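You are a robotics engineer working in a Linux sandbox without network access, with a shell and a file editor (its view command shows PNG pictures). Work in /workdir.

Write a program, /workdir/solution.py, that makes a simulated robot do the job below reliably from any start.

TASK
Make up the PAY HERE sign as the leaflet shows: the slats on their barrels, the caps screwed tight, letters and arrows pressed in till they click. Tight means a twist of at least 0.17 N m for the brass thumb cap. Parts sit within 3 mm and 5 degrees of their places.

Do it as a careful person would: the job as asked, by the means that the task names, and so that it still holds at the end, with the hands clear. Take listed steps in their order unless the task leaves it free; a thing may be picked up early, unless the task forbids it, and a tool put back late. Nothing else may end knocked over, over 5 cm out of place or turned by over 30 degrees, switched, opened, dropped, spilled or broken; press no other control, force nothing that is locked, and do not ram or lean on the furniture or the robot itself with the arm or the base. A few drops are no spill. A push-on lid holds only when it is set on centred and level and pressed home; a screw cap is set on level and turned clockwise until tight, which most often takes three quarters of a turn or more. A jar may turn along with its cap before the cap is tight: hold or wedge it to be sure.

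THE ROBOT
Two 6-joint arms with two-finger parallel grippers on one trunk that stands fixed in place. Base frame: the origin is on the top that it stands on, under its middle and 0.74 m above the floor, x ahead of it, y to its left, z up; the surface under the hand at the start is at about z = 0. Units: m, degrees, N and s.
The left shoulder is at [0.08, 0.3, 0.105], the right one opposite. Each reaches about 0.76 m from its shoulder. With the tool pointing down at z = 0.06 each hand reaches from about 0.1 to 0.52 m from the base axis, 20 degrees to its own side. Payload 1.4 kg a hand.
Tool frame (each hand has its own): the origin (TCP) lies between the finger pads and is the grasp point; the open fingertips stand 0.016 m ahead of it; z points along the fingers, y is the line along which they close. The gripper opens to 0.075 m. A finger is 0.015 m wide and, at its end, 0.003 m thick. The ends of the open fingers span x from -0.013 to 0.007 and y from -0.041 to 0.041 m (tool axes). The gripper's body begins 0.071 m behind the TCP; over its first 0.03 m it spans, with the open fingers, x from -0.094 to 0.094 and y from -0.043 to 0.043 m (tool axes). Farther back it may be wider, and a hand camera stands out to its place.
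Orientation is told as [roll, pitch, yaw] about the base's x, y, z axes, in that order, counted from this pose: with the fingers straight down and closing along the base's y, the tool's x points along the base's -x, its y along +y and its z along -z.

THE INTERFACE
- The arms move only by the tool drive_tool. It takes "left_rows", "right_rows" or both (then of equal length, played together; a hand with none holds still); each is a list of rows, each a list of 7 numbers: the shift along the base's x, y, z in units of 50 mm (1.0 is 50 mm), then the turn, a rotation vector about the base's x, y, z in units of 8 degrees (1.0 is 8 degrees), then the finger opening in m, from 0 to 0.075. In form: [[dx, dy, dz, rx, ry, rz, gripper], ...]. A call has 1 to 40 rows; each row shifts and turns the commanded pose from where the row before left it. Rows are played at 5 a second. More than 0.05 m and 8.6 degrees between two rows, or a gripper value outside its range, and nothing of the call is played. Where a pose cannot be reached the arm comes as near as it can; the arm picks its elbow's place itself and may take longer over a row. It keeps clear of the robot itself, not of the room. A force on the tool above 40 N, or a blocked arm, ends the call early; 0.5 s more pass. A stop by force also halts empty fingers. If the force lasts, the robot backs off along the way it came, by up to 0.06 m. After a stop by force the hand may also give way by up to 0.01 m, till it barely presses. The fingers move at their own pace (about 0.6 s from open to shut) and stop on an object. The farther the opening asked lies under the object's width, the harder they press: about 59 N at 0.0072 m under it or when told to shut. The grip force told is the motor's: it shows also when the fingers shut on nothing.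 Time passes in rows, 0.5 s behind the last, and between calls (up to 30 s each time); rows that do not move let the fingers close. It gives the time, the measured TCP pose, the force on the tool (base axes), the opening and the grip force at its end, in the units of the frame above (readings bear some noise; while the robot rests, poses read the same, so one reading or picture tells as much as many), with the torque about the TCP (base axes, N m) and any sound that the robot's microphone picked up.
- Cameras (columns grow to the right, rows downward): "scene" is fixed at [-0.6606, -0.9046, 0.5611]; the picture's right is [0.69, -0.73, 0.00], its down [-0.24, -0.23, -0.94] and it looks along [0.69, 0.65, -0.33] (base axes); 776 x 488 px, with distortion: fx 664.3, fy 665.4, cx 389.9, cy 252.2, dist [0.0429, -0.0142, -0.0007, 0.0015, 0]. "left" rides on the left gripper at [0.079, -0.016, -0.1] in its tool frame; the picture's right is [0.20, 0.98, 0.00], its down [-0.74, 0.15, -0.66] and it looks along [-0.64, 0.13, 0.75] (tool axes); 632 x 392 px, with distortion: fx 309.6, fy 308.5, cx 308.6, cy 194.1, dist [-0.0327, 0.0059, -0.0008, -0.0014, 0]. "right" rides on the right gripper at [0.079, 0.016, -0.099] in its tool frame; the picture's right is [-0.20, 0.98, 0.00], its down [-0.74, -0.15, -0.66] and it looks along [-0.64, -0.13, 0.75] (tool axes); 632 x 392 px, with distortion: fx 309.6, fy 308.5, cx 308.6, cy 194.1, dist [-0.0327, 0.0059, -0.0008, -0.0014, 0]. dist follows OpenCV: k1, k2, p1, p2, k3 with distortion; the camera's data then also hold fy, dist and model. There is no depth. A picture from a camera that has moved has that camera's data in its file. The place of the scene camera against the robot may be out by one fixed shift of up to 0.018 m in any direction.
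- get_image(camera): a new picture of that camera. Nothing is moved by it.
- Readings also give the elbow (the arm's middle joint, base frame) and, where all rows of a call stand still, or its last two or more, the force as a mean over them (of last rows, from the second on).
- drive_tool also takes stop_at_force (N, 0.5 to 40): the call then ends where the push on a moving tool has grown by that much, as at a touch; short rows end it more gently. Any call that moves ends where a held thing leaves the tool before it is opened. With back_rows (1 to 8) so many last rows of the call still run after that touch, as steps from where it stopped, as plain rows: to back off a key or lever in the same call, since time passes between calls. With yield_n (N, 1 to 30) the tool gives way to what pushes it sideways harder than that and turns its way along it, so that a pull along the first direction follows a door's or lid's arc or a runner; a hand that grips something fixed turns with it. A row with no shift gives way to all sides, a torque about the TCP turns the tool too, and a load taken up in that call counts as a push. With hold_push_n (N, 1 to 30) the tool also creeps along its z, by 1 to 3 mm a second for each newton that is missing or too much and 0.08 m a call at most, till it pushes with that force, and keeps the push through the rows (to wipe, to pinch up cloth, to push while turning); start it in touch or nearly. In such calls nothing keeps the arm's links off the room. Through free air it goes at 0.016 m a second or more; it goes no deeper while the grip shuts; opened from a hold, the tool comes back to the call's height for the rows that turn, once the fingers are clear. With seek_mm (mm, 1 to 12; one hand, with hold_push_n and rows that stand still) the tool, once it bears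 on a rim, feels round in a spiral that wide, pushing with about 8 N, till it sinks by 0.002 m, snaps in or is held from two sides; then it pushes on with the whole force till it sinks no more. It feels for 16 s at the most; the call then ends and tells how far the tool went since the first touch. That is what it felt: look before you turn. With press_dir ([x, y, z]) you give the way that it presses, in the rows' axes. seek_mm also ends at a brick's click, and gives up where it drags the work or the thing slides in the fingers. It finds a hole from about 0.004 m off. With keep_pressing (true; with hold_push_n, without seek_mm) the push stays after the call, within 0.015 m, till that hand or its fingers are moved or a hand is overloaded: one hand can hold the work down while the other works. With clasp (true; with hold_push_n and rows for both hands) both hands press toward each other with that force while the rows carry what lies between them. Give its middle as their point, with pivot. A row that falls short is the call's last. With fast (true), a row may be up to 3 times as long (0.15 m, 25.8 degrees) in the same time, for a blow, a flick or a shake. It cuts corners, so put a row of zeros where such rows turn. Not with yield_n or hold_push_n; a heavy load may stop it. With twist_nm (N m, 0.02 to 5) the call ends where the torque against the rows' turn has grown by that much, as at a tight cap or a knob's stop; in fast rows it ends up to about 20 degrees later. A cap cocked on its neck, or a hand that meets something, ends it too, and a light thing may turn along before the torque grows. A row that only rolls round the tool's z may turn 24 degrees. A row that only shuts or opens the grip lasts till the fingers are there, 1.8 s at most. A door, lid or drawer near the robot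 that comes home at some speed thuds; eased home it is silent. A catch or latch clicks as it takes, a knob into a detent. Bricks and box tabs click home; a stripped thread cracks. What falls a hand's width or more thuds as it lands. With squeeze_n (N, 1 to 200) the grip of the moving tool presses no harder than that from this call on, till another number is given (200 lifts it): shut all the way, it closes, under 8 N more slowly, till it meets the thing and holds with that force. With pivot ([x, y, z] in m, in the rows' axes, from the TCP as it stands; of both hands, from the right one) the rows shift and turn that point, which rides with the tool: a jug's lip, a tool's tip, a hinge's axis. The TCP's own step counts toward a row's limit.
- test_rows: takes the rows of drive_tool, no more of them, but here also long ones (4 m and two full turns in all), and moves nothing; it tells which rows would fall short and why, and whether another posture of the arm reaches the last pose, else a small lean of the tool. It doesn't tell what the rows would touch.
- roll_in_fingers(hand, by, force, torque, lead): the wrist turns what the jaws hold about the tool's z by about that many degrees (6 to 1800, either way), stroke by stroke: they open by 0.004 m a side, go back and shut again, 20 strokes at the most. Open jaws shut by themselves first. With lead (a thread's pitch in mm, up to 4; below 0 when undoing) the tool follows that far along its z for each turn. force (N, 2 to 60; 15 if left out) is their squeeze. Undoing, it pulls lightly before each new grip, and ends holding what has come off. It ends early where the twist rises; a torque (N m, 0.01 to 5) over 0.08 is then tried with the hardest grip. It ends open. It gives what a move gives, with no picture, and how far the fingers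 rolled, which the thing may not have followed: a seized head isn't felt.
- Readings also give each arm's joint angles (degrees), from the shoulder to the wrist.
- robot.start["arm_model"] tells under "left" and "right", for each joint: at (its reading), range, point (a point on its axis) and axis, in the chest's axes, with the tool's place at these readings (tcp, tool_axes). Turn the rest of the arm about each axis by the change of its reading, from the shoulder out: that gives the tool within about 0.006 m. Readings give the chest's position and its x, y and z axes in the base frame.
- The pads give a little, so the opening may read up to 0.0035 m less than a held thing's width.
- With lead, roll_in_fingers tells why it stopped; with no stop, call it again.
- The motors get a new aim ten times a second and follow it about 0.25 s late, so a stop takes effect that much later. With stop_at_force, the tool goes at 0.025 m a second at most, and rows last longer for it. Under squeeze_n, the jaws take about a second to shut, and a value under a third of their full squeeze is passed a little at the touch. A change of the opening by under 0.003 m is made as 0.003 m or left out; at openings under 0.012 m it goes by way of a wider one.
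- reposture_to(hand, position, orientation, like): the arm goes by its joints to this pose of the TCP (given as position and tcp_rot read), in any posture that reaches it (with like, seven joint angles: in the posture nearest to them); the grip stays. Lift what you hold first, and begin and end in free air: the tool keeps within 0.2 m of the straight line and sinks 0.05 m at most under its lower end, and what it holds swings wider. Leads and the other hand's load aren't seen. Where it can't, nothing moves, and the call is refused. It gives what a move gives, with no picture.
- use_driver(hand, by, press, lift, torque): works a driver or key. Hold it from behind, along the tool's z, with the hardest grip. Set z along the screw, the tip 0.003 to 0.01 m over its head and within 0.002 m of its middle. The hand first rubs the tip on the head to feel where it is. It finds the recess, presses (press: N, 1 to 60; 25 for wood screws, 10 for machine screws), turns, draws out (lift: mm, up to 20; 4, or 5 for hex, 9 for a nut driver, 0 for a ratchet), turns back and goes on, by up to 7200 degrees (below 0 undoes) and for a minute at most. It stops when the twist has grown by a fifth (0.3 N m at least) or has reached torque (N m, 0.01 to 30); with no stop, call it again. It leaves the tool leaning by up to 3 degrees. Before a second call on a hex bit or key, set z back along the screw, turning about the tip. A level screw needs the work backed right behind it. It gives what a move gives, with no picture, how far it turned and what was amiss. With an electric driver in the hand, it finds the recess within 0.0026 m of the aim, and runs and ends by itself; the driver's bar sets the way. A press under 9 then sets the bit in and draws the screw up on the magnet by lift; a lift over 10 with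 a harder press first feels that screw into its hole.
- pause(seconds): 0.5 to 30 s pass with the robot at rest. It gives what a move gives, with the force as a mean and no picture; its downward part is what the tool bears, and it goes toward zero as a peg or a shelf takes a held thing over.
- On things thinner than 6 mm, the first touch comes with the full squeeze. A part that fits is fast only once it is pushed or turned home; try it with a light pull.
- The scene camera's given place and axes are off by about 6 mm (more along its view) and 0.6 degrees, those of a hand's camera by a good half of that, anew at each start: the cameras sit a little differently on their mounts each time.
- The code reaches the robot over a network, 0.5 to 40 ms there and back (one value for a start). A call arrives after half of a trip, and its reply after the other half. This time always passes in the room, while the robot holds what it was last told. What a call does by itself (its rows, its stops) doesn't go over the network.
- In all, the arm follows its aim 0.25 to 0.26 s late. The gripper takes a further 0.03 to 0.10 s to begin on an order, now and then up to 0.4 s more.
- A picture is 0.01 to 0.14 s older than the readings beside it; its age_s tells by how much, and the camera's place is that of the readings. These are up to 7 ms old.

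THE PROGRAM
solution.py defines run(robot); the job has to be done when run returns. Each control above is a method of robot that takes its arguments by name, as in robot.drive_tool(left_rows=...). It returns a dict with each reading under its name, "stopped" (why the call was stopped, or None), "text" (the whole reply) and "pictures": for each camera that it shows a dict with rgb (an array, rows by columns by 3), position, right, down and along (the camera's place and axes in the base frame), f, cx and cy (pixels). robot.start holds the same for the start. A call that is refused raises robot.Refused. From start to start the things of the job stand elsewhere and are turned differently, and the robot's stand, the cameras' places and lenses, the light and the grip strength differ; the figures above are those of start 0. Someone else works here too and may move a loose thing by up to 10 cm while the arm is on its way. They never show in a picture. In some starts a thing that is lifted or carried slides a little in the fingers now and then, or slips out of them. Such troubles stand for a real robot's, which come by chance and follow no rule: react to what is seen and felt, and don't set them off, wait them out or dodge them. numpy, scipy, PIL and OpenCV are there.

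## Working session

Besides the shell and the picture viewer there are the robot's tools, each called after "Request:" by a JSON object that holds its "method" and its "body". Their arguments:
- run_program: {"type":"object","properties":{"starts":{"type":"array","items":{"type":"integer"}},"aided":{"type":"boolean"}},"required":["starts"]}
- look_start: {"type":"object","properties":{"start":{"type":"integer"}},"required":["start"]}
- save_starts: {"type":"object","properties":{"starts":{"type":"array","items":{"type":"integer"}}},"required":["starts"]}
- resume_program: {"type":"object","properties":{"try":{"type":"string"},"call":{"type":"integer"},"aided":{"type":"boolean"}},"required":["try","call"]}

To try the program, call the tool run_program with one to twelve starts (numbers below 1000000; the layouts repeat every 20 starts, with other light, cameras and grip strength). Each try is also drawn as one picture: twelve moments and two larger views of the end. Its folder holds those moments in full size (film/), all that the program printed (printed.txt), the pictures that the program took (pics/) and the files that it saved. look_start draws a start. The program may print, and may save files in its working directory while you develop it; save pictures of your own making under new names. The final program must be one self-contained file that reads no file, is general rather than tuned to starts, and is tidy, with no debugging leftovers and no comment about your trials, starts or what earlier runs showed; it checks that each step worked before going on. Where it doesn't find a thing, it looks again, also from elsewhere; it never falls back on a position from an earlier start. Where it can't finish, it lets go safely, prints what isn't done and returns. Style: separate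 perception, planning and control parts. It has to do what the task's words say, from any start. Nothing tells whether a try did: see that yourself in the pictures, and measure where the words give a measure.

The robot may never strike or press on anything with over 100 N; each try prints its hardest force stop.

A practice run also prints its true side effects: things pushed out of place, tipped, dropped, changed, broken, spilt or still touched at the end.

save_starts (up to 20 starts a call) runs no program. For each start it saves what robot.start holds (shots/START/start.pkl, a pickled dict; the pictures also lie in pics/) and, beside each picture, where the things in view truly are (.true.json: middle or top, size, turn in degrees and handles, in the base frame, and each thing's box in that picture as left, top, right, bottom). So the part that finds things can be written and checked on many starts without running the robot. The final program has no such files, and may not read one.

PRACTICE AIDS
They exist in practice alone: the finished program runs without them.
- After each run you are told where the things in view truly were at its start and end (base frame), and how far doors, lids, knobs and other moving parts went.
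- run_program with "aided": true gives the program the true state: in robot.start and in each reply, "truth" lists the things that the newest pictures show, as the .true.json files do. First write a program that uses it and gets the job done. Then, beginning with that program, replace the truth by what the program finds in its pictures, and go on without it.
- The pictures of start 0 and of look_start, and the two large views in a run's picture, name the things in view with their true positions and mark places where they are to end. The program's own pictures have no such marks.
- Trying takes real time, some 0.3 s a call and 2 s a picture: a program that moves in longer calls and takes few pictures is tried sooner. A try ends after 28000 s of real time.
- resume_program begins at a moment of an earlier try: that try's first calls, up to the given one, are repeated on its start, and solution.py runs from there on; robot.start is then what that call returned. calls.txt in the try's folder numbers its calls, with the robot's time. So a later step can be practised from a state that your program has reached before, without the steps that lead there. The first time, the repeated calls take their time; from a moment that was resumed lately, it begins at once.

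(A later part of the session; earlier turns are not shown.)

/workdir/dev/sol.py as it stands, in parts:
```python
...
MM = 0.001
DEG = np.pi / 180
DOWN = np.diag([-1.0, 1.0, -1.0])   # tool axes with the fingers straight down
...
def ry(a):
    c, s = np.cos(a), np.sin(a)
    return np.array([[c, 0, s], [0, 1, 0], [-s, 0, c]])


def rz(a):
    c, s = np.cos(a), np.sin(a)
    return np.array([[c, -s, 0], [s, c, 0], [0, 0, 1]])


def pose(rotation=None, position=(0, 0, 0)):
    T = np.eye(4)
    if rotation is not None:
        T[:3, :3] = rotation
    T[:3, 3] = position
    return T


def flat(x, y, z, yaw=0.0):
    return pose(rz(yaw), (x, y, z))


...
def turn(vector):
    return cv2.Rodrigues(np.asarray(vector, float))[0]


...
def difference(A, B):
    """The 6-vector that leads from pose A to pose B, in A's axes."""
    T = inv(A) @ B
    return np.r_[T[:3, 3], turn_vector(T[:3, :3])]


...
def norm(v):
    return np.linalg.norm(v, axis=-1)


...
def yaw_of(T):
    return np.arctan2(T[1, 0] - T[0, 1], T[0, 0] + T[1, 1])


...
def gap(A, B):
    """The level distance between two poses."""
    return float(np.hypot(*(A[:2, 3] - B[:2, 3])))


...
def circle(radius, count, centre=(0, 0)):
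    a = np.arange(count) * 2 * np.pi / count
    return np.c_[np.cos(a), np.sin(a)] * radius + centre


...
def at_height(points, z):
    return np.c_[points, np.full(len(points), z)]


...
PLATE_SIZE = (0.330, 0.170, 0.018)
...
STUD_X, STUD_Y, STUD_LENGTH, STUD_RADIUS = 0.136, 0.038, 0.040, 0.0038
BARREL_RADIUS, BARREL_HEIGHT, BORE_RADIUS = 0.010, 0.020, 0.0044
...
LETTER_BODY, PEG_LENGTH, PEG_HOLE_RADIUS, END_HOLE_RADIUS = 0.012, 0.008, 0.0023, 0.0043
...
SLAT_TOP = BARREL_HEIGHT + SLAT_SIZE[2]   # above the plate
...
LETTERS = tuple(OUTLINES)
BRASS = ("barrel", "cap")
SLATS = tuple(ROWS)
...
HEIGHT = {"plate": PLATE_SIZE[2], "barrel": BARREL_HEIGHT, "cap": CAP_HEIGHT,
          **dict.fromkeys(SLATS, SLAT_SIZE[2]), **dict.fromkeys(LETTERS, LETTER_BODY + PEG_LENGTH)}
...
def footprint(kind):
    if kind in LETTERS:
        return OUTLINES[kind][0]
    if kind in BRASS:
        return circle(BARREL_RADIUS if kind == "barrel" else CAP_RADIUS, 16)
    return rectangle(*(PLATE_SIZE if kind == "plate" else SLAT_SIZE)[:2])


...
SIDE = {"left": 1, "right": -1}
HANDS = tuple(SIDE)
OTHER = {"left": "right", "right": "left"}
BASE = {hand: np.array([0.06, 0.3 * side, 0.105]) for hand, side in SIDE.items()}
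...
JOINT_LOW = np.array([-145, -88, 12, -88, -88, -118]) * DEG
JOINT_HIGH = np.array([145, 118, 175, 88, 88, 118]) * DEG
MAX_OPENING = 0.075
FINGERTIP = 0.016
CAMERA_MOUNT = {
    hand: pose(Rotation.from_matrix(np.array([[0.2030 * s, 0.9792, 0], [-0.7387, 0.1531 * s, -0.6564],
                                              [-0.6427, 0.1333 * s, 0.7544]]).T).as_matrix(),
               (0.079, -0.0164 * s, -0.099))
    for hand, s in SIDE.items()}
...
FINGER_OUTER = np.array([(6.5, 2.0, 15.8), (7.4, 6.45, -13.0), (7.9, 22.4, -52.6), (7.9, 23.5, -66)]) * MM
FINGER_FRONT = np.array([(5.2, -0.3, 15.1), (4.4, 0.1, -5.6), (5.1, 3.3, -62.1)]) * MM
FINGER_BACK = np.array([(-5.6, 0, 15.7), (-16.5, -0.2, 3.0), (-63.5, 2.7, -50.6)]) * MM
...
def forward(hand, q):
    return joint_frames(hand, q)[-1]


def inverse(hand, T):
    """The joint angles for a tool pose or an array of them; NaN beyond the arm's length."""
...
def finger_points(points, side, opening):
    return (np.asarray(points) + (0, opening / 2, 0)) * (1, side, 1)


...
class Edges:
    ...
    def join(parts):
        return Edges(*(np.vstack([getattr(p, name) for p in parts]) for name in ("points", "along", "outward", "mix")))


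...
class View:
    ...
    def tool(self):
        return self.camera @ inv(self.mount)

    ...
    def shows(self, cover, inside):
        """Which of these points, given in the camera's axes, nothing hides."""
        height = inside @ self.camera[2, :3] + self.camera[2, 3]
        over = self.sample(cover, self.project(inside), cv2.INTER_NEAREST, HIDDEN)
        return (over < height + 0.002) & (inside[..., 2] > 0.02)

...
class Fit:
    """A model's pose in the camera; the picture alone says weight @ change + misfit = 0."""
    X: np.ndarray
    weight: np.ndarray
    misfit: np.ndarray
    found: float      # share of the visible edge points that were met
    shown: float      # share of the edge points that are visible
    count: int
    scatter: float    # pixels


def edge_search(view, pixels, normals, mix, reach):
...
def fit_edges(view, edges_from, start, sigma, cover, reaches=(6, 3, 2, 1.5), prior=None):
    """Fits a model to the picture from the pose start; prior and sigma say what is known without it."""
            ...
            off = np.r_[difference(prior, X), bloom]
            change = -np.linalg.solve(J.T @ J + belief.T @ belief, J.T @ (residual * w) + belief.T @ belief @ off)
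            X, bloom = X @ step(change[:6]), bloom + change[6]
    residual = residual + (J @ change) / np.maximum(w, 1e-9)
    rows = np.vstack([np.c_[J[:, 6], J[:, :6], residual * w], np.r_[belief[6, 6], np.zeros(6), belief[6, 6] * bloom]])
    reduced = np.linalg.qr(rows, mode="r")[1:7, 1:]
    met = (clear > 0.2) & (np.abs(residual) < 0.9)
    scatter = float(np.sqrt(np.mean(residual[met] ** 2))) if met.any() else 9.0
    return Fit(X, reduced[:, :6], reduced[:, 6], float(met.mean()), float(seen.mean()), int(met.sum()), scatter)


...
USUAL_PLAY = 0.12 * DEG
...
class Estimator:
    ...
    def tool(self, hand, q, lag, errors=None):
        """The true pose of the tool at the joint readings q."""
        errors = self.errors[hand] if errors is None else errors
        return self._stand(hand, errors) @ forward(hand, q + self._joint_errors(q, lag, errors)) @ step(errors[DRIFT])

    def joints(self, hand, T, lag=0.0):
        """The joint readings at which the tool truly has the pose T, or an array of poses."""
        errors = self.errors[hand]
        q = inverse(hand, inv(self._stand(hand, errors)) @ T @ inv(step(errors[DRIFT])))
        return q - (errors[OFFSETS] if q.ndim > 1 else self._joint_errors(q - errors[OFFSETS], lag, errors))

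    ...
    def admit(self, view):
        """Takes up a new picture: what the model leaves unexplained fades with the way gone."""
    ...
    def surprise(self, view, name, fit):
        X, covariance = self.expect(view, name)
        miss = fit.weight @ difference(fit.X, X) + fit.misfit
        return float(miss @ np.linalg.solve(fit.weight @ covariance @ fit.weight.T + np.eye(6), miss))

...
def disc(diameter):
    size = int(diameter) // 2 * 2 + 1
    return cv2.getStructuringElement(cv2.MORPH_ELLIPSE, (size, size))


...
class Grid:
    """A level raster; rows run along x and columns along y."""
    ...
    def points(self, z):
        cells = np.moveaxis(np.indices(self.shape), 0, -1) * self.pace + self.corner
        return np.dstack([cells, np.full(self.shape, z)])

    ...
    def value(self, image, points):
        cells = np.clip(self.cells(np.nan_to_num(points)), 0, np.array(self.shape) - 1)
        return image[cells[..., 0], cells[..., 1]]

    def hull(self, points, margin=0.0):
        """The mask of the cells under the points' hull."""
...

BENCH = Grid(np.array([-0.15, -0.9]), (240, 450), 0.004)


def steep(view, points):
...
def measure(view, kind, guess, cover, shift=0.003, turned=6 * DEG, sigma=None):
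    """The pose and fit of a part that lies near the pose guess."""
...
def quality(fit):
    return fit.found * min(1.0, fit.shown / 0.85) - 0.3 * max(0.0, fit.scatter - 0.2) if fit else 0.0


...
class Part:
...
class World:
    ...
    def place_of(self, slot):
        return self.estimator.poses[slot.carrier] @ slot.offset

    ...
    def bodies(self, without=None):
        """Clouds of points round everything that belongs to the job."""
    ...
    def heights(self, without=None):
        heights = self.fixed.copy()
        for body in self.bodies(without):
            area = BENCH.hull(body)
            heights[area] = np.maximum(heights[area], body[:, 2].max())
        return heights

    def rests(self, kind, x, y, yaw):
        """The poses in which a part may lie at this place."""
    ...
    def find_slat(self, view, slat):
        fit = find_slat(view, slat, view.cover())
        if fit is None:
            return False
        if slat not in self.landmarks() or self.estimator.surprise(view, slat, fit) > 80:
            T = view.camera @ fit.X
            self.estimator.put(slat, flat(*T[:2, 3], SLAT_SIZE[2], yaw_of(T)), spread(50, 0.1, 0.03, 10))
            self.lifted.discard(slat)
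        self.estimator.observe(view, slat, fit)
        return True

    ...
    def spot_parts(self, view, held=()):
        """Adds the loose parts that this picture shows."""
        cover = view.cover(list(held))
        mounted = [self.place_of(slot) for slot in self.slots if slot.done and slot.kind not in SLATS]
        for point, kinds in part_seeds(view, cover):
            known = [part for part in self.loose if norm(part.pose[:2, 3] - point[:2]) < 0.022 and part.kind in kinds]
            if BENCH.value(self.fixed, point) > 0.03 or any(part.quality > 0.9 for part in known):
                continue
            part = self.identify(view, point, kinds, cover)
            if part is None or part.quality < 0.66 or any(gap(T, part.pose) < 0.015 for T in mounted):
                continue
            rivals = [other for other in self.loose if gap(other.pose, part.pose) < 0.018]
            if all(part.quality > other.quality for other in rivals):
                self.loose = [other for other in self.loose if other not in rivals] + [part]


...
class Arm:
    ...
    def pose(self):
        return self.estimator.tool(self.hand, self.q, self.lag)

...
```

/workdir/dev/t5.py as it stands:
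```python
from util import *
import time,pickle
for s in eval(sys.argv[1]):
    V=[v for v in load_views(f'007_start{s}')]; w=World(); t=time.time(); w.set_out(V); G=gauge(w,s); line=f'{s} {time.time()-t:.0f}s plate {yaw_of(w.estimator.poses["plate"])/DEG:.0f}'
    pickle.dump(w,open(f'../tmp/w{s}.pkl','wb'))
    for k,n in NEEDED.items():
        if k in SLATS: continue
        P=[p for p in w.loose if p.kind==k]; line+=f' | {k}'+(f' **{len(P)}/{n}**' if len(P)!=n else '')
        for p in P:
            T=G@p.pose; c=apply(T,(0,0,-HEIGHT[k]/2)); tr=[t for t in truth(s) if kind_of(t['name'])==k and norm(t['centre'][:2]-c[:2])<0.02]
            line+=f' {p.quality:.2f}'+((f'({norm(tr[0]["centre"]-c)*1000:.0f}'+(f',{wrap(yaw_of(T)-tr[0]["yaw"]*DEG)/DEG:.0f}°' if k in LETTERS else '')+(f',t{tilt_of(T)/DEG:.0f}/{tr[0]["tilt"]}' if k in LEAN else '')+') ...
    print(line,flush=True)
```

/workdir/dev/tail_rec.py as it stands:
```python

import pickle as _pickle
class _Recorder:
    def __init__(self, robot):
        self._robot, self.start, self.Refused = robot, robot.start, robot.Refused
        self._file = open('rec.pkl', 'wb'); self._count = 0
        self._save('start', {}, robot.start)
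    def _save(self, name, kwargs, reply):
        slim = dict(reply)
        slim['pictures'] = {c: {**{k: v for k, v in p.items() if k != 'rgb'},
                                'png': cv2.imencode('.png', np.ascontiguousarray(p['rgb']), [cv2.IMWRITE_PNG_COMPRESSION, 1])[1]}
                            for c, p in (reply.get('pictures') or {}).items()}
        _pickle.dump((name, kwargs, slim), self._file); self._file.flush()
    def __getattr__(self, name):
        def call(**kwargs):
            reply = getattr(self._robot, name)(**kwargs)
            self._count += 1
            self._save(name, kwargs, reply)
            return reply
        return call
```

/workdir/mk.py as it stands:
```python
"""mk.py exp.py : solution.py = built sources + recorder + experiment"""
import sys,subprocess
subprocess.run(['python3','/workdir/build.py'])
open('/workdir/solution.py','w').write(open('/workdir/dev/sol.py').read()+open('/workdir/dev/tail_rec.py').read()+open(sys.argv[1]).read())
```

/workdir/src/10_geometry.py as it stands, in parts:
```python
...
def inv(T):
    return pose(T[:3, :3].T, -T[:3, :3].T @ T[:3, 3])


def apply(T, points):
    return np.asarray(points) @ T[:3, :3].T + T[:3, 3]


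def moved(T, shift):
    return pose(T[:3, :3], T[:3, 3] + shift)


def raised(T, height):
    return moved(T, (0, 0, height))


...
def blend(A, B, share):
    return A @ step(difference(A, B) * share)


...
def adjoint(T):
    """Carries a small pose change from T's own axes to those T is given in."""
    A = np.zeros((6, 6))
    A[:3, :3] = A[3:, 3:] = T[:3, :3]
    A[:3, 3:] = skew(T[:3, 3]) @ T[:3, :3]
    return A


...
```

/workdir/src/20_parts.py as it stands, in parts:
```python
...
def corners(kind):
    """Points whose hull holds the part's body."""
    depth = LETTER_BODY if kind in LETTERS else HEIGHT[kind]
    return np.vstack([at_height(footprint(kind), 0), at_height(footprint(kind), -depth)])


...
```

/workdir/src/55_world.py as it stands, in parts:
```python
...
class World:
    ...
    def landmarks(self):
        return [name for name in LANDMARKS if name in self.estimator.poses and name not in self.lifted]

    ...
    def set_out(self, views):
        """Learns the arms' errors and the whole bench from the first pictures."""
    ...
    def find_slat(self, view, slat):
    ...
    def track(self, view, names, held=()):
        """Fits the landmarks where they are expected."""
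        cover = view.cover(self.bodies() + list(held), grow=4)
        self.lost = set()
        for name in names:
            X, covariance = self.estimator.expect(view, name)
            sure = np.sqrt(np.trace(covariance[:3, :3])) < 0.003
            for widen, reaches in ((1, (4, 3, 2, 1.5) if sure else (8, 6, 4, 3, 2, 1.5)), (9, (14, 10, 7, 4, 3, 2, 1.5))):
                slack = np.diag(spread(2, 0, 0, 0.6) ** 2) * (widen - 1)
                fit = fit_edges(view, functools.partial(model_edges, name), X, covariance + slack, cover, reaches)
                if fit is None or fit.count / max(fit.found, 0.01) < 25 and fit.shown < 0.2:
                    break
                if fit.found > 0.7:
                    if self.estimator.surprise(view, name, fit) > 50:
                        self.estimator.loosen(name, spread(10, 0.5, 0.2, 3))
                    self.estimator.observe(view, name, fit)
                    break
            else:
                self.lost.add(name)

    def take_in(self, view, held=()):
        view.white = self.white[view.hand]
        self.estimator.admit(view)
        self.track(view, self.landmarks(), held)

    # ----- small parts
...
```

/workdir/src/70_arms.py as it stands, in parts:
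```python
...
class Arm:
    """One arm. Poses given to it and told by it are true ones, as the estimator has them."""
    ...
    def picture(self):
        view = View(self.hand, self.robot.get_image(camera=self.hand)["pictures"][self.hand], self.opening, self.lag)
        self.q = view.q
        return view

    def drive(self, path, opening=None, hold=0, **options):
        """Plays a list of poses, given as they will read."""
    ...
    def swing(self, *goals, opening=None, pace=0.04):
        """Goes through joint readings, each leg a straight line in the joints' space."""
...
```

```bash
cd /workdir; cat > build.py <<'E'
import glob,sys,re
src=''.join(open(f).read() for f in sorted(glob.glob('/workdir/src/[0-9]*.py')))
open('/workdir/dev/sol.py','w').write(src+open('/workdir/dev/tail_log.py').read())
if len(sys.argv)>1 and sys.argv[1]=='final':
    open('/workdir/solution.py','w').write(''.join(l for l in src.splitlines(True) if not l.rstrip().endswith('#D')).rstrip()+'\n')
E
cat > dev/tail_log.py <<'E'

np.set_printoptions(precision=1, suppress=True, linewidth=200)
_LOG = {'file': None, 'robot': None}
def log(*a):
    r = _LOG['robot']
    print(f'c{getattr(r, "_count", 0)}', *[f'{x:.2f}' if isinstance(x, float) else x for x in a], file=_LOG['file'], flush=True)
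def mm(T):
    if T is None: return None
    v = difference(np.eye(4), T) if np.ndim(T) == 2 else np.asarray(T)
    return np.r_[v[:3] * 1000, v[3:] / DEG]
E
python3 - <<'E'
s=open('src/40_tracking.py').read()
s=s.replace("    scatter: float    # pixels\n","    scatter: float    # pixels\n    strain: float     # how much picture and prior disagree\n")
s=s.replace("    return Fit(X, reduced[:, :6], reduced[:, 6], float(met.mean()), float(seen.mean()), int(met.sum()), scatter)",
"    strain = float(np.sum(reduced[:, 6] ** 2) + np.sum((belief[:6, :6] @ difference(prior, X)) ** 2))\n    return Fit(X, reduced[:, :6], reduced[:, 6], float(met.mean()), float(seen.mean()), int(met.sum()), scatter, strain)")
open('src/40_tracking.py','w').write(s)
s=open('src/50_finding.py').read()
s=s.replace("    return fit.found * min(1.0, fit.shown / 0.85) - 0.3 * max(0.0, fit.scatter - 0.2) if fit else 0.0",
"""    if fit is None:
        return 0.0
    return fit.found * min(1.0, 0.1 + fit.shown) - 0.3 * max(0.0, fit.scatter - 0.2) - min(0.1, 0.002 * fit.strain)""")
open('src/50_finding.py','w').write(s)
s=open('src/55_world.py').read()
s=s.replace("any(part.quality > 0.9 for part in known)","any(part.quality > 0.96 for part in known)")
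s=s.replace('''        heights = self.fixed.copy()
        for body in self.bodies(without):
            area = BENCH.hull(body)
''','''        heights = BENCH.value(self.fixed, FINE.points(0)).astype(np.float32)
        for body in self.bodies(without):
            area = FINE.hull(body)
''')
open('src/55_world.py','w').write(s)
s=open('src/50_finding.py').read()
s=s.replace("(240, 450), 0.004)\n","(240, 450), 0.004)\nFINE = Grid(BENCH.corner, (480, 900), 0.002)\n")
open('src/50_finding.py','w').write(s)
E
cat > src/60_planning.py <<'E'
# =====================================================================
# Planning: grasps, places to set a part down, and ways through the air
# =====================================================================

# Where a part can be pinched: x, y (mm), the direction away from the camera (degrees), width (mm), cost.
PINCHES = {
    "E": [(-1, 0, 0, 44, 0), (-1, 0, 180, 44, 0), (-1.5, 0, 90, 25.8, 0.5), (-1.5, 0, -90, 25.8, 0.5)],
    "H": [(0, 0, 90, 32.6, 0), (0, 0, -90, 32.6, 0), (11, 0, 0, 44, 0.5), (-11, 0, 180, 44, 0.5)],
    "P": [(-9, 0, 0, 44, 0), (-9, 0, 180, 44, 0), (0, 8, 90, 32, 0.7), (0, 8, -90, 32, 0.7)],
    "R": [(-10, 0, 0, 44, 0), (-10, 0, 180, 44, 0), (-0.7, 8.5, 90, 32.2, 0.7), (-0.7, 8.5, -90, 32.2, 0.7)],
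    "A": [(6.5, 0, 0, 44, 0), (-6.5, 0, 180, 44, 0)],
    "Y": [(0, -12, -90, 10.3, 0.5), (6, 0, 0, 44, 0), (-6, 0, 180, 44, 0)],
    "arrow": [(0, 9, 90, 12.4, 0), (0, 0, 0, 44, 1), (0, 0, 180, 44, 1)],
    "barrel": [(0, 0, heading, 20, 0) for heading in range(0, 360, 15)],
    "cap": [(0, 0, heading, 25, 0) for heading in range(0, 360, 15)],
    **{slat: [(0, 0, 0, 56, 0), (0, 0, 180, 56, 0)] for slat in SLATS},
}
PINCH_DEPTH = {"barrel": 0.013, "cap": 0.0105}
LEAD_IN = {"barrel": STUD_LENGTH, "cap": STUD_LENGTH - SLAT_TOP, **dict.fromkeys(SLATS, STUD_LENGTH - BARREL_HEIGHT),
           **dict.fromkeys(LETTERS, PEG_LENGTH)}   # from the first touch to the seat
PARKED = np.array([55, -5, 115, 75, 0, 0]) * DEG
SURVEY = np.array([(swing, 6, 99, 81, -40, -75) for swing in (65, 35, 5, -20, -45)] + [(-40, 0, 100, 78, 0, 0)]
                  + [(swing, 4, 101, 81, 40, 85) for swing in (-70, -45, -20, 5, 30, 58)]) * DEG


def mirrored(hand, q):
    return q * (SIDE[hand], 1, 1, 1, SIDE[hand], SIDE[hand])


@dataclass(eq=False)
class Grasp:
    offset: np.ndarray   # the tool in the part's axes
    width: float
    tilt: float
    cost: float

    @property
    def opening(self):
        return min(MAX_OPENING, self.width + 0.014)


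@functools.lru_cache(maxsize=None)
def grasps(kind):
    result = []
    for (x, y, heading, width, cost), tilt in itertools.product(PINCHES[kind], (0, 10, 20, 30, 38, -12, -24)):
        depth = PINCH_DEPTH.get(kind, 0.009) - 0.005 * abs(np.sin(tilt * DEG))
        tip = pose(rz(heading * DEG) @ ry(-tilt * DEG) @ DOWN, (x * MM, y * MM, -depth))
        result.append(Grasp(tip @ pose(None, (0, 0, -FINGERTIP)), width * MM, tilt * DEG,
                            cost + abs(tilt) / 8 + (tilt / 20) ** 2))
    return result


@functools.lru_cache(maxsize=None)
def gripper_points(hand, opening):
    """Points on the outside of the gripper, its camera and the wrist, in the tool's axes."""
    edges = [FINGER_OUTER, FINGER_FRONT, np.vstack([FINGER_BACK, (-0.094, 0.01, -0.071)]),
             np.array([(-5.6, 2, 15.8), (-28, 6, -13), (-50, 18, -52)]) * MM]
    line = np.vstack([np.linspace(a, b, 5)[:-1] for edge in edges for a, b in zip(edge, edge[1:])])
    cube = np.array(list(itertools.product((-1, 1), repeat=3)))
    body = [(x, y, z) for x in (-0.094, -0.045, 0.012) for y in (-0.05, 0, 0.05) for z in (-0.071, -0.11)]
    wrist = [(x, y, z) for x in (-0.085, -0.005) for y in (-0.04, 0.04) for z in (-0.16, -0.22)]
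    return np.vstack([finger_points(line, -1, opening), finger_points(line, 1, opening), body, wrist,
                      CAMERA_MOUNT[hand][:3, 3] + (0.006, 0, -0.006) + 0.02 * cube])


def skin(kind):
    """Points all over a part's underside."""
    outline = footprint(kind)
    if kind in SLATS:
        outline = np.array([(x, y) for x in np.linspace(-0.15, 0.15, 21) for y in (-0.028, 0, 0.028)])
    return at_height(np.vstack([outline, (0, 0)]), -HEIGHT[kind])


class Obstacles:
    """The bench's height map, grown by a few margins."""
    MARGINS = (0.002, 0.006, 0.014)

    def __init__(self, heights):
        self.grown = [cv2.dilate(heights, disc(2 * margin / FINE.pace + 1)) for margin in self.MARGINS]

    def room(self, points, level):
        """The least height of a cloud of points, or of each of many, over the grown map."""
        return np.min(points[..., 2] - FINE.value(self.grown[level], points), axis=-1)

    def crowding(self, points):
        tight = np.clip(-self.room(points, 0), 0, 0.03)
        return ((tight > 0) * 12 + tight * 1500 + (self.room(points, 1) < -0.001) * 2.0
                + (self.room(points, 2) < -0.001) * 0.7)


def spread_out(poses, points):
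    return np.asarray(points) @ np.swapaxes(poses[..., :3, :3], -1, -2) + poses[..., None, :3, 3]


class Planner:
    def __init__(self, world):
        self.world, self.estimator = world, world.estimator

    def slack(self, hand, T):
        """How far the joints stay from their limits at these tool poses; negative if out of reach."""
        q = self.estimator.joints(hand, T)
        return np.nan_to_num(np.minimum(q - JOINT_LOW, JOINT_HIGH - q).min(axis=-1), nan=-1.0)

    def visit_cost(self, hand, kind, poses, obstacles, rise):
        """For each of the part's poses and each grasp, the cost of bringing the tool there from above."""
        options = grasps(kind)
        tools = poses[:, None] @ np.array([grasp.offset for grasp in options])
        above = tools.copy()
        above[..., 2, 3] += rise
        slack = np.minimum(self.slack(hand, tools), self.slack(hand, above))
        cost = np.where(slack > 1.5 * DEG, 2 * np.exp(-slack / (5 * DEG)), np.inf)
        for k, grasp in enumerate(options):
            fits = np.isfinite(cost[:, k])
            if fits.any():
                cost[fits, k] += obstacles.crowding(spread_out(tools[fits, k], gripper_points(hand, grasp.opening)))
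        return cost

    def seats(self, slot):
        """The poses in which a part fills its slot."""
        T = self.world.place_of(slot)
        turns = np.arange(0, 360, 15) if slot.kind in BRASS else (0, 180) if slot.kind == "H" else (0,)
        return np.array([T @ pose(rz(angle * DEG)) for angle in turns])

    def fitting_cost(self, hand, slot, obstacles):
        """For each seat and grasp, the cost of fitting the part."""
        seats = self.seats(slot)
        cost = self.visit_cost(hand, slot.kind, seats, obstacles, LEAD_IN[slot.kind] + 0.008)
        tilts = np.abs([grasp.tilt for grasp in grasps(slot.kind)])
        cost += np.where(tilts > (0 if slot.kind == "cap" else 21 * DEG), np.inf, tilts / (4 * DEG))
        return seats, cost

    def resting_places(self, part, obstacles):
        """Free places between the arms where the part can be set down, with their costs."""
        slat = part.kind in SLATS
        xs, ys = np.arange(0.09, 0.47, 0.02), np.arange(-0.44, 0.45, 0.02)
        poses = []
        for x, y in itertools.product(xs, ys):
            floor = self.world.rests("barrel", x, y, 0)[0][2, 3] - BARREL_HEIGHT
            if slat or (floor in (0, ) and abs(y) < 0.3 or abs(floor - PLATE_SIZE[2]) < 0.002) and (
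                    obstacles.room(at_height(circle(0.018 if part.kind in BRASS else 0.028, 12, (x, y)), floor), 1) > -0.002
                    and obstacles.room(np.array([[x, y, floor]]), 2) > -0.002):
                poses += [flat(x, y, floor + HEIGHT[part.kind], yaw * DEG) for yaw in range(0, 360, 15 if slat else 30)]
        poses = np.array(poses).reshape(-1, 4, 4)
        if slat:
            underside = spread_out(poses, skin(part.kind))
            level = np.abs(FINE.value(obstacles.grown[0], underside) - underside[..., 2]) < 0.002
            poses = poses[(obstacles.room(underside, 1) > -0.002) & level[:, 15:48].all(axis=1)]
        return poses

    def transfer(self, part, slot):
        """The next carry for this part as cost, hand, grasp, goal and whether that goal is the slot."""
        obstacles = Obstacles(self.world.heights(without=part))
        own = np.array([grasp.cost for grasp in grasps(part.kind)])
        taking = {hand: self.visit_cost(hand, part.kind, part.pose[None], obstacles, 0.022)[0] + own for hand in HANDS}
        fitting = {hand: self.fitting_cost(hand, slot, obstacles) for hand in HANDS}
        plans = []
        for hand in HANDS:
            seats, cost = fitting[hand]
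            seat, k = np.unravel_index(np.argmin(cost + taking[hand]), cost.shape)
            plans.append((cost[seat, k] + taking[hand][k], hand, grasps(part.kind)[k], seats[seat], True))
        if min(plan[0] for plan in plans) > REGRASP_COST:
            places = self.resting_places(part, obstacles)
            visiting = {hand: self.visit_cost(hand, part.kind, places, obstacles, 0.022) for hand in HANDS}
            onward = np.min([visiting[hand] + own + fitting[hand][1].min(axis=0) for hand in HANDS], axis=(0, 2))
            onward = np.minimum(onward, 30 + 50 * norm(places[:, :2, 3] - self.world.place_of(slot)[:2, 3]))
            for hand in HANDS:
                cost = taking[hand] + visiting[hand] + onward[:, None] + REGRASP_COST
                cost += 2 * norm(places[:, :2, 3] - part.pose[:2, 3])[:, None]
                if cost.size:
                    place, k = np.unravel_index(np.argmin(cost), cost.shape)
                    plans.append((cost[place, k], hand, grasps(part.kind)[k], places[place], False))
        return min(plans, key=lambda plan: plan[0])

    def reachable_above(self, hand, T, rise):
        """A pose over T, drawn back toward the arm's base as far as the joints ask."""
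        inward = (BASE[hand] - T[:3, 3]) * (1, 1, 0)
        inward /= norm(inward)
        for lean in np.arange(0, 31, 3) * DEG:
            for back in (0, 0.3, 0.6):
                above = pose(turn(np.cross((0, 0, 1), inward) * lean) @ T[:3, :3], T[:3, 3] + rise * (inward * back + (0, 0, 1)))
                if self.slack(hand, above) > 1.5 * DEG:
                    return above
        return T

    def route(self, hand, start, goal, points, obstacles):
        """Joint readings to pass through, so that these points of the tool stay clear on the way."""
        def lifted(q, share):
            return q + share * (np.r_[q[0], np.array([-8, 108, 80]) * DEG, q[4:]] - q)

        def room(a, b):
            count = int(np.abs(a - b).max() / (2.5 * DEG)) + 2
            poses = np.array([self.estimator.tool(hand, q, 0) for q in np.linspace(a, b, count)])
            return obstacles.room(spread_out(poses, points), 2)

        shares = (0, 0.15, 0.3, 0.5, 0.75, 1)
        best = (-np.inf, None)
        for up, down in sorted(itertools.product(shares, shares), key=sum):
            way = [start, lifted(start, up), lifted(goal, down), goal]
            rooms = np.concatenate([room(a, b) for a, b in zip(way, way[1:]) if np.any(a != b)] or [[1.0]])
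            place = np.arange(len(rooms))
            wanted = np.minimum(0.018, np.minimum(rooms[0] + 0.004 * (place - 1), rooms[-1] + 0.004 * (place[::-1] - 1)))
            spare = (rooms - wanted).min()
            if spare > best[0]:
                best = (spare, [b for a, b in zip(way, way[1:]) if np.any(a != b)])
            if spare >= 0:
                break
        log('route', hand, up, down, 'spare', best[0] * 1000) if best[0] < 0 else None  #D
        return best[1]


REGRASP_COST = 9.0


E
python3 build.py; cd dev; python3 t5.py "range(5)" > ../tmp/o1 2>&1 & python3 t5.py "range(5,10)" > ../tmp/o2 2>&1; wait; cat ../tmp/o1 ../tmp/o2 | grep -o -e '^[0-9] [0-9]*s' -e '| [A-Za-z]* \*\*[^|]*' -e '| Y[^|]*' | tr '\n' ' '
cat > t6.py <<'E'
from util import *
import pickle,time
for s in eval(sys.argv[1]):
    w=pickle.load(open(f'../tmp/w{s}.pkl','rb')); P=Planner(w); t=time.time(); line=f'{s}:'
    for slot in w.slots:
        if slot.kind in SLATS: part=Part(slot.kind,w.estimator.poses[slot.kind])
        else:
            c=[p for p in w.loose if p.kind==slot.kind]
            if not c: line+=' MISSING'; continue
            part=min(c,key=lambda p:gap(p.pose,w.place_of(slot)))
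        line+=f' | {slot.kind}'
        for n in range(4):
            cost,h,g,goal,final=P.transfer(part,slot)
            line+=f' {h[0]}{cost:.0f}'+(f't{g.tilt/DEG:.0f}' if g.tilt else '')+('' if final else f'>({goal[0,3]:.2f},{goal[1,3]:.2f}'+(f',{yaw_of(goal)/DEG:.0f}' if slot.kind in SLATS else '')+')')
            part.pose=goal
            if slot.kind in SLATS: w.estimator.poses[slot.kind]=goal
            if final: break
        slot.done=True
        if part in w.loose: w.loose.remove(part)
    print(line,f'{time.time()-t:.0f}s',flush=True)
E
python3 t6.py "range(5)" > ../tmp/o1 2>&1 & python3 t6.py "range(5,10)" > ../tmp/o2 2>&1; wait; echo; cat ../tmp/o1 ../tmp/o2
```

```text
0 17s | Y 1.00(1,-1°,t17/16)  1 19s | Y 1.00(1,-0°,t1/0)  2 21s | Y 1.00(?)  3 29s | Y 1.00(4,-1°,t17/16)  4 22s | Y 1.00(1,-1°,t17/16)  5 24s | Y 1.00(1,-0°,t17/16)  6 19s | Y 1.00(1,-0°,t15/16)  7 20s | Y 1.00(1,-0°,t0/0)  8 23s | Y 1.00(0,-0°,t0/0)  9 22s | A **0/1**  | Y 1.00(2,-0°,t16/16)  
0: | barrel r6t-12 | barrel r1 | barrel l1 | barrel r10t20 | oak l4t10 | walnut r10>(0.35,-0.38,75) r1 | cap r76t30>(0.45,0.10) l0 | cap r0 | cap r1 | cap r2 | arrow l2 | P l8t10 | A r9t20 | Y l17t30>(0.19,0.08) r1 | arrow l12>(0.17,0.10) r1 | H l4t10 | E l2 | R l2 | E l5 21s
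1: | barrel l0 | barrel r1 | barrel r9>(0.17,-0.14) l0 | barrel r1 | oak l0 | walnut l5t10 | cap l0 | cap r0 | cap l1 | cap r0 | arrow l1 | P l18t38>(0.45,0.26) l0 | A l1 | Y l0 | arrow l1 | H l0 | E l0 | R l2 | E l1 13s
2: | barrel l1 | barrel l1 | barrel l1 | barrel r1 | oak l0 | walnut l9t20 | cap l0 | cap r1 | cap r10>(0.31,-0.06) l0 | cap r0 | arrow l9t-12 | P l16t30>(0.45,0.28) l0 | A l0 | Y l0 | arrow l15t-12>(0.19,0.24) l1 | H l0 | E l0 | R l2 | E l9t20 17s
3: | barrel r1 | barrel r1 | barrel r1 | barrel r1 | oak r2 | walnut r10>(0.37,-0.36,75) r1 | cap r12t-12>(0.17,-0.30) r0 | cap r0 | cap r0 | cap r0 | arrow r1 | P l1 | A l13t20>(0.39,0.02) r0 | Y l7t-12 | arrow l10>(0.23,0.12) r1 | H l1 | E l1 | R l5 | E l11>(0.23,0.14) r0 12s
4: | barrel l2 | barrel l1 | barrel r10>(0.29,-0.12) l1 | barrel r0 | oak l0 | walnut l1 | cap l0 | cap r1 | cap l0 | cap r0 | arrow l40t38>(0.43,0.28) l1 | P l0 | A l0 | Y l6t-12 | arrow l15t20>(0.43,0.18) l1 | H l1 | E l0 | R l1 | E l6t10 14s
5: | barrel l1 | barrel l1 | barrel l1 | barrel r0 | oak l0 | walnut l5t10 | cap l0 | cap l1 | cap l1 | cap r0 | arrow l1 | P l0 | A l0 | Y l16t30>(0.45,0.20) l0 | arrow l2 | H l0 | E l10t20 | R l0 | E l10t20 5s
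6: | barrel r6t-12 | barrel r1 | barrel r2 | barrel r1 | oak l4t10 | walnut r1 | cap r10>(0.19,-0.06) l0 | cap r0 | cap r75t-24>(0.45,0.04) l0 | cap r0 | arrow l2 | P l4t10 | A r0 | Y l7t-12 | arrow l11>(0.15,0.12) r1 | H l0 | E l2 | R l1 | E l5t10 17s
7: | barrel l1 | barrel r1 | barrel l1 | barrel r1 | oak l1 | walnut l8t10 | cap r9>(0.29,-0.08) l0 | cap r0 | cap r10>(0.31,-0.08) l0 | cap r0 | arrow l1 | P l16t30>(0.45,0.24) l0 | A l0 | Y l0 | arrow l1 | H l0 | E l1 | R l0 | E l1 24s
8: | barrel l1 | barrel r0 | barrel r1 | barrel r0 | oak l5t10 | walnut r10>(0.45,-0.32,75) r1 | cap r12t-12>(0.21,-0.02) l0 | cap r0 | cap r1 | cap r0 | arrow l1 | P l2 | A linf | Y l9t20 | arrow l48t-24>(0.17,0.12) r1 | H l9t20 | E l76t30>(0.45,0.20) l1 | R r1 | E l12>(0.19,0.12) r0 15s
9: | barrel l1 | barrel r1 | barrel r10>(0.19,-0.12) l1 | barrel r1 | oak l0 | walnut l1 | cap l0 | cap r0 | cap r9>(0.35,-0.04) l0 | cap r0 | arrow l1 | P l9t20 MISSING | Y l1 | arrow l1 | H l1 | E l1 | R l4t10 | E l9t20 25s
```

```bash
cd /workdir; python3 - <<'E'
s=open('src/70_arms.py').read()
s=s.rstrip('\n')+'''

    def reading_for(self, T):
        """The pose that the tool will read when it truly has the pose T, as far as the joints allow."""
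        q = self.estimator.joints(self.hand, T, self.lag)
        if not np.all(np.isfinite(q)):
            return self.read
        lag = np.clip(self.lag + (q[0] - self.q[0]) / (2 * USUAL_PLAY), -1, 1)
        q = self.estimator.joints(self.hand, T, lag)
        return forward(self.hand, np.clip(q, JOINT_LOW, JOINT_HIGH))

    def go(self, *goals, pace=0.015, opening=None, hold=1, **options):
        """Goes through these poses in straight lines, by at most pace a row."""
        path, start = [], self.pose
        for goal in goals:
            way = difference(start, goal)
            count = int(max(norm(way[:3]) / pace, norm(way[3:]) / (6 * DEG))) + 1
            path += [self.reading_for(blend(start, goal, k / count)) for k in range(1, count + 1)]
            start = goal
        return self.drive(path, opening, hold, **options)

    def settle(self, T, within=0.0008, tries=3):
        for _ in range(tries):
            miss = difference(self.pose, T)
            if norm(miss[:3]) < within and norm(miss[3:]) < 1.0 * DEG:
                break
            self.go(T)

    def grip(self, opening, **options):
        return self.drive([], opening, hold=1, **options)


'''
open('src/70_arms.py','w').write(s)
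E
cat > src/80_skills.py <<'E'
# =====================================================================
# Control: taking, carrying and fitting parts
# =====================================================================

class Setback(Exception):
    """A step did not work; the bench has to be looked at again."""


@dataclass(eq=False)
class Hold:
    """A part in the fingers."""
    arm: Arm
    part: Part
    grasp: Grasp
    inside: np.ndarray   # the part in the tool's axes

    @property
    def pose(self):
        return self.arm.pose @ self.inside

    def tool_for(self, T):
        return T @ inv(self.inside)


class Worker:
    def __init__(self, robot):
        self.robot = robot
        self.world = World()
        self.planner = Planner(self.world)
        self.arms = {hand: Arm(robot, hand, self.world.estimator) for hand in HANDS}

    # ----- looking and travelling

    def survey(self):
        views = []
        for hand, arm in self.arms.items():
            arm.swing(mirrored(hand, PARKED), opening=0)
        for hand, arm in self.arms.items():
            for q in SURVEY:
                arm.swing(mirrored(hand, q))
                views.append(arm.picture())
            arm.swing(mirrored(hand, PARKED))
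        self.world.set_out(views)

    def look(self, arm, hold=None):
        view = arm.picture()
        self.world.take_in(view, [hold] if hold else [])
        return view

    def park(self, arm):
        if norm(arm.q - mirrored(arm.hand, PARKED)) > 5 * DEG:
            self.travel(arm, mirrored(arm.hand, PARKED))

    def travel(self, arm, goal, hold=None, opening=None):
        """Goes through free air to a pose or to joint readings."""
        q = goal if goal.ndim == 1 else inverse(arm.hand, arm.reading_for(goal))
        points = gripper_points(arm.hand, round(max(arm.opening, opening or 0), 2))
        if hold:
            points = np.vstack([points, apply(hold.inside, skin(hold.part.kind))])
        obstacles = Obstacles(self.world.heights())
        reply = arm.swing(*self.planner.route(arm.hand, arm.q, q, points, obstacles), opening=opening)
        if reply["stopped"]:
            log('travel stopped', reply["stopped"])  #D
            raise Setback("the way was blocked")

    # ----- taking

    def relocate(self, arm, part):
        """Measures the part anew from where the hand is."""
        view = self.look(arm)
        if part.kind in SLATS:
            if part.kind in self.world.lost and not self.world.find_slat(view, part.kind):
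                raise Setback(f"the {part.kind} slat is not where it was")
            part.pose = self.world.estimator.poses[part.kind]
            return
        T, fit = measure(view, part.kind, part.pose, view.cover(self.world.bodies(without=part)), 0.005)
        log('relocate', part.kind, 'q', quality(fit), fit and (round(fit.found, 2), round(fit.shown, 2), round(fit.strain)), mm(difference(part.pose, T)))  #D
        if fit is None or fit.found < 0.6:
            raise Setback(f"the {part.kind} is not where it was")
        part.pose = T @ pose(rz(yaw_of(part.pose) - yaw_of(T))) if part.kind in BRASS else T

    def take(self, arm, part, grasp):
        self.park(self.arms[OTHER[arm.hand]])
        self.travel(arm, self.planner.reachable_above(arm.hand, part.pose @ grasp.offset, 0.05), opening=grasp.opening)
        self.relocate(arm, part)
        arm.go(raised(part.pose @ grasp.offset, 0.018))
        self.relocate(arm, part)
        goal = part.pose @ grasp.offset
        arm.settle(raised(goal, 0.016))
        arm.go(goal, pace=0.006)
        log('at grasp', mm(difference(goal, arm.pose)), 'F', arm.force)  #D
        arm.settle(goal, tries=2)
        if norm(difference(goal, arm.pose)[:3]) > 0.004:
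            raise Setback(f"the fingers did not get round the {part.kind}")
        inside = inv(arm.pose) @ part.pose
        reply = arm.grip(0)
        log('gripped', arm.opening * 1000, 'of', grasp.width * 1000, reply[arm.hand + '_grasp_force'], mm(difference(goal, arm.pose)), 'F', arm.force)  #D
        if abs(arm.opening + 0.001 - grasp.width) > 0.004:
            raise Setback(f"the {part.kind} is not in the fingers")
        planned = inv(grasp.offset)
        hold = Hold(arm, part, grasp, moved(planned, (inside[:3, 3] - planned[:3, 3]) * (1, 0, 1)))
        self.world.lift(part)
        arm.go(raised(arm.pose, 0.022), pace=0.008)
        self.feel(hold, self.look(arm, hold), first=True)
        return hold

    def feel(self, hold, view, first=False):
        """Measures how the part sits in the fingers."""
        kind = hold.part.kind
        edges_from = functools.partial(model_edges, kind)
        cover = view.cover(grow=2)
        pads = adjoint(inv(hold.inside) @ pose(None, (0, 0, 0.011)))
        sigma = np.array([1.5 * MM, 0.4 * MM, 0.6 * MM, 0.7 * DEG, 1.5 * DEG, 1.0 * DEG])
        expected = inv(view.mount) @ hold.inside
        fit = fit_edges(view, edges_from, expected, pads @ np.diag(sigma ** 2) @ pads.T, cover, (6, 4, 3, 2, 1.5))
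        if fit is None or fit.found < 0.5:
            log('feel failed', fit and fit.found, hold.arm.opening * 1000)  #D
            raise Setback(f"the {kind} does not sit in the fingers as it should")
        inside = view.mount @ fit.X
        log('feel', kind, (round(fit.found, 2), round(fit.shown, 2), round(fit.strain)), mm(difference(pose(None, hold.inside[:3, 3]), inside @ pose(hold.inside[:3, :3].T))), 'w', hold.arm.opening * 1000)  #D
        log_fit(view, kind, fit.X)  #D
        hold.inside = inside

    # ----- fitting

    def aim(self, hold, seat_of, height):
        """Brings the part over its seat, by what the camera shows."""
        arm = hold.arm
        for _ in range(4):
            self.feel(hold, self.look(arm, hold))
            goal = raised(seat_of(), height)
            miss = difference(goal, hold.pose)
            log('aim', mm(miss), 'lag', arm.lag, 'lost', self.world.lost)  #D
            if norm(miss[:2]) < 0.0005 and abs(miss[2]) < 0.002 and norm(miss[3:]) < 1 * DEG:
                break
            arm.go(hold.tool_for(goal))
            arm.settle(hold.tool_for(goal), 0.0004, 2)


E
python3 - <<'E'
s=open('/workdir/src/55_world.py').read()
s=s.replace('''    def take_in(self, view, held=()):
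        view.white = self.white[view.hand]
        self.estimator.admit(view)
        self.track(view, self.landmarks(), held)
''','''    def take_in(self, view, holds):
        view.white = self.white[view.hand]
        self.estimator.admit(view)
        self.track(view, self.landmarks(), [apply(view.tool @ hold.inside, corners(hold.part.kind)) for hold in holds])

    def lift(self, part):
        if part.kind in SLATS:
            self.lifted.add(part.kind)
        else:
            self.loose.remove(part)
''')
s=s.replace('''                if fit.found > 0.7:
''','''                log('  track', name, (round(fit.found, 2), round(fit.shown, 2), fit.count), 'sur', round(self.estimator.surprise(view, name, fit)))  #D
                log_fit(view, name, fit.X)  #D
                if fit.found > 0.7:
''')
open('/workdir/src/55_world.py','w').write(s)
E
cat >> dev/tail_log.py <<'E'
def log_fit(view, kind, X):
    if _LOG.get('fits'):
        import pickle
        pickle.dump((getattr(_LOG['robot'], '_count', 0), kind, X), _LOG['fits']); _LOG['fits'].flush()
def begin(robot):
    robot = _Recorder(robot); _LOG.update(file=open('log.txt', 'w'), robot=robot, fits=open('fits.pkl', 'wb')); cv2.setNumThreads(1)
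    return robot
def checkpoint(worker, name):
    import pickle
    pickle.dump((worker.world, {h: (a.lag, a.q, a.asked_opening) for h, a in worker.arms.items()}), open(f'cp_{name}.pkl', 'wb')); log('CHECKPOINT', name)
E
cat > dev/exp1.py <<'E'

def run(robot):
    robot=begin(robot); W=Worker(robot); W.survey(); w=W.world
    log([(p.kind,round(p.quality,2)) for p in w.loose])
    for slot in w.slots[:4]:
      try:
        part=min([p for p in w.loose if p.kind==slot.kind],key=lambda p:gap(p.pose,w.place_of(slot)))
        cost,hand,grasp,goal,final=W.planner.transfer(part,slot); arm=W.arms[hand]
        log('PLAN',slot.kind,hand,cost,final,'tilt',grasp.tilt/DEG)
        if not final: continue
        hold=W.take(arm,part,grasp); rel=inv(w.place_of(slot))@goal; seat=lambda:w.place_of(slot)@rel
        W.travel(arm,hold.tool_for(raised(seat(),0.052)),hold)
        W.aim(hold,seat,0.044)
        for h in (0.038,0.032,0.02,0.008,0.002,0,-0.002,-0.004):
            r=arm.go(hold.tool_for(raised(seat(),h)),pace=0.004,hold=2); log('down',h*1000,mm(difference(seat(),hold.pose)),'F',arm.force,r['stopped'],r['text'][-100:] if 'ound' in r['text'] else '')
            if difference(seat(),hold.pose)[2]>h+0.003: break
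        W.look(arm,hold)
        arm.grip(grasp.opening); arm.go(raised(arm.pose,0.055)); slot.done=True; W.look(arm)
      except Setback as e:
        log('SETBACK',e); arm.grip(0.05); arm.go(raised(arm.pose,0.04))
    checkpoint(W,'barrels')
E
python3 mk.py dev/exp1.py
```

```text
(no output)
```

Request:
{"method": "run_program", "body": {"starts": [5,3]}}

```text
start 5: the program crashed; ended at 197 s after 188 calls; force stops 0; side effects: none; picture: runs/008_start5/film.png
truly, at the start (base frame, m): brass barrel middle [0.478, 0.215, 0.01], turned -85.0 degrees; brass barrel middle [0.463, 0.112, 0.01], turned 127.0 degrees; brass barrel middle [0.397, -0.173, 0.01], turned 76.0 degrees; brass barrel middle [0.441, 0.057, 0.01], turned 116.0 degrees; oak slat middle [0.38, 0.376, 0.006], turned 0.0 degrees; walnut slat middle [0.339, -0.078, 0.006], turned 1.0 degrees; brass thumb cap middle [0.159, 0.112, 0.007], turned 63.0 degrees; brass thumb cap middle [0.116, -0.176, 0.007], turned 90.0 degrees; brass thumb cap middle [0.52, -0.181, 0.007], turned -41.0 degrees; brass thumb cap middle [0.494, 0.039, 0.007], turned 92.0 degrees; red arrow middle [0.414, 0.659, 0.01], turned -155.0 degrees; p-shaped letter middle [0.162, 0.564, 0.01], turned -142.0 degrees; a-shaped letter middle [0.27, 0.526, 0.014], turned -90.0 degrees; y-shaped letter middle [0.505, 0.449, 0.009], turned -150.0 degrees; red arrow middle [0.27, 0.586, 0.014], turned -90.0 degrees; h-shaped letter middle [0.458, 0.273, 0.01], turned 4.0 degrees
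truly, at the end (base frame, m): brass barrel middle [0.353, 0.286, 0.028], turned -64.0 degrees; brass barrel middle [0.261, 0.029, 0.027], turned 8.0 degrees; brass barrel middle [0.353, 0.014, 0.028], turned 100.0 degrees; oak slat middle [0.38, 0.376, 0.006], turned 0.0 degrees; walnut slat middle [0.339, -0.078, 0.006], turned 1.0 degrees; brass thumb cap middle [0.116, -0.176, 0.007], turned 90.0 degrees; brass thumb cap middle [0.52, -0.181, 0.007], turned -41.0 degrees; brass thumb cap middle [0.494, 0.039, 0.007], turned 92.0 degrees; red arrow middle [0.414, 0.659, 0.01], turned -155.0 degrees; p-shaped letter middle [0.162, 0.564, 0.01], turned -142.0 degrees; a-shaped letter middle [0.27, 0.526, 0.014], turned -90.0 degrees; y-shaped letter middle [0.505, 0.449, 0.009], turned -150.0 degrees; red arrow middle [0.27, 0.586, 0.014], turned -90.0 degrees; h-shaped letter middle [0.458, 0.273, 0.01], turned 4.0 degrees; e-shaped letter middle [0.5, 0.611, 0.01], turned -31.0 degrees; r-shaped letter middle [0.109, 0.475, 0.01], turned -5.0 degrees
Traceback (most recent call last):
  File "solution.py", line 1695, in run
    checkpoint(W,'barrels')
    ~~~~~~~~~~^^^^^^^^^^^^^
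  File "solution.py", line 1654, in checkpoint
    pickle.dump((worker.world, {h: (a.lag, a.q, a.asked_opening) for h, a in worker.arms.items()}), open(f'cp_{name}.pkl', 'wb')); log('CHECKPOINT', name)
    ~~~~~~~~~~~^^^^^^^^^^^^^^^^^^^^^^^^^^^^^^^^^^^^^^^^^^^^^^^^^^^^^^^^^^^^^^^^^^^^^^^^^^^^^^^^^^^^^^^^^^^^^^^^^^^^^^^^^^^^^^^^^^
_pickle.PicklingError: Can't pickle <class '<run_path>.World'>: import of module '<run_path>' failed

start 3: the program crashed; ended at 210 s after 177 calls; force stops 0; side effects: none; picture: runs/008_start3/film.png
truly, at the start (base frame, m): brass barrel middle [0.424, -0.597, 0.01], turned -21.0 degrees; brass barrel middle [0.436, -0.215, 0.01], turned 102.0 degrees; brass barrel middle [0.454, -0.27, 0.01], turned 92.0 degrees; oak slat middle [0.323, 0.115, 0.006], turned 0.0 degrees; walnut slat middle [0.33, -0.326, 0.006], turned 0.0 degrees; brass thumb cap middle [0.181, -0.411, 0.007], turned -40.0 degrees; brass thumb cap middle [0.428, -0.427, 0.007], turned 112.0 degrees; brass thumb cap middle [0.032, -0.464, 0.007], turned -164.0 degrees; brass thumb cap middle [0.141, -0.273, 0.007], turned 173.0 degrees; red arrow middle [0.127, 0.066, 0.01], turned -5.0 degrees; p-shaped letter middle [0.363, 0.346, 0.014], turned -88.0 degrees; a-shaped letter middle [0.46, 0.234, 0.009], turned -160.0 degrees; y-shaped letter middle [0.334, 0.418, 0.009], turned -160.0 degrees; red arrow middle [0.464, 0.32, 0.01], turned -140.0 degrees; h-shaped letter middle [0.131, 0.215, 0.01], turned 58.0 degrees; e-shaped letter middle [0.475, 0.404, 0.01], turned 139.0 degrees
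truly, at the end (base frame, m): brass barrel middle [0.424, -0.597, 0.01], turned -22.0 degrees; brass barrel middle [0.303, -0.236, 0.028], turned 65.0 degrees; brass barrel middle [0.303, 0.035, 0.028], turned 87.0 degrees; brass barrel middle [0.228, 0.036, 0.028], turned -14.0 degrees; oak slat middle [0.323, 0.115, 0.006], turned 0.0 degrees; walnut slat middle [0.33, -0.326, 0.006], turned 0.0 degrees; brass thumb cap middle [0.181, -0.411, 0.007], turned -40.0 degrees; brass thumb cap middle [0.428, -0.427, 0.007], turned 112.0 degrees; brass thumb cap middle [0.032, -0.464, 0.007], turned -164.0 degrees; brass thumb cap middle [0.141, -0.273, 0.007], turned 173.0 degrees; red arrow middle [0.127, 0.066, 0.01], turned -5.0 degrees; p-shaped letter middle [0.363, 0.346, 0.014], turned -88.0 degrees; a-shaped letter middle [0.46, 0.234, 0.009], turned -160.0 degrees; y-shaped letter middle [0.334, 0.418, 0.009], turned -160.0 degrees; red arrow middle [0.464, 0.32, 0.01], turned -140.0 degrees; h-shaped letter middle [0.131, 0.215, 0.01], turned 58.0 degrees
Traceback (most recent call last):
  File "solution.py", line 1695, in run
    checkpoint(W,'barrels')
    ~~~~~~~~~~^^^^^^^^^^^^^
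  File "solution.py", line 1654, in checkpoint
    pickle.dump((worker.world, {h: (a.lag, a.q, a.asked_opening) for h, a in worker.arms.items()}), open(f'cp_{name}.pkl', 'wb')); log('CHECKPOINT', name)
    ~~~~~~~~~~~^^^^^^^^^^^^^^^^^^^^^^^^^^^^^^^^^^^^^^^^^^^^^^^^^^^^^^^^^^^^^^^^^^^^^^^^^^^^^^^^^^^^^^^^^^^^^^^^^^^^^^^^^^^^^^^^^^
_pickle.PicklingError: Can't pickle <class '<run_path>.World'>: import of module '<run_path>' failed
```

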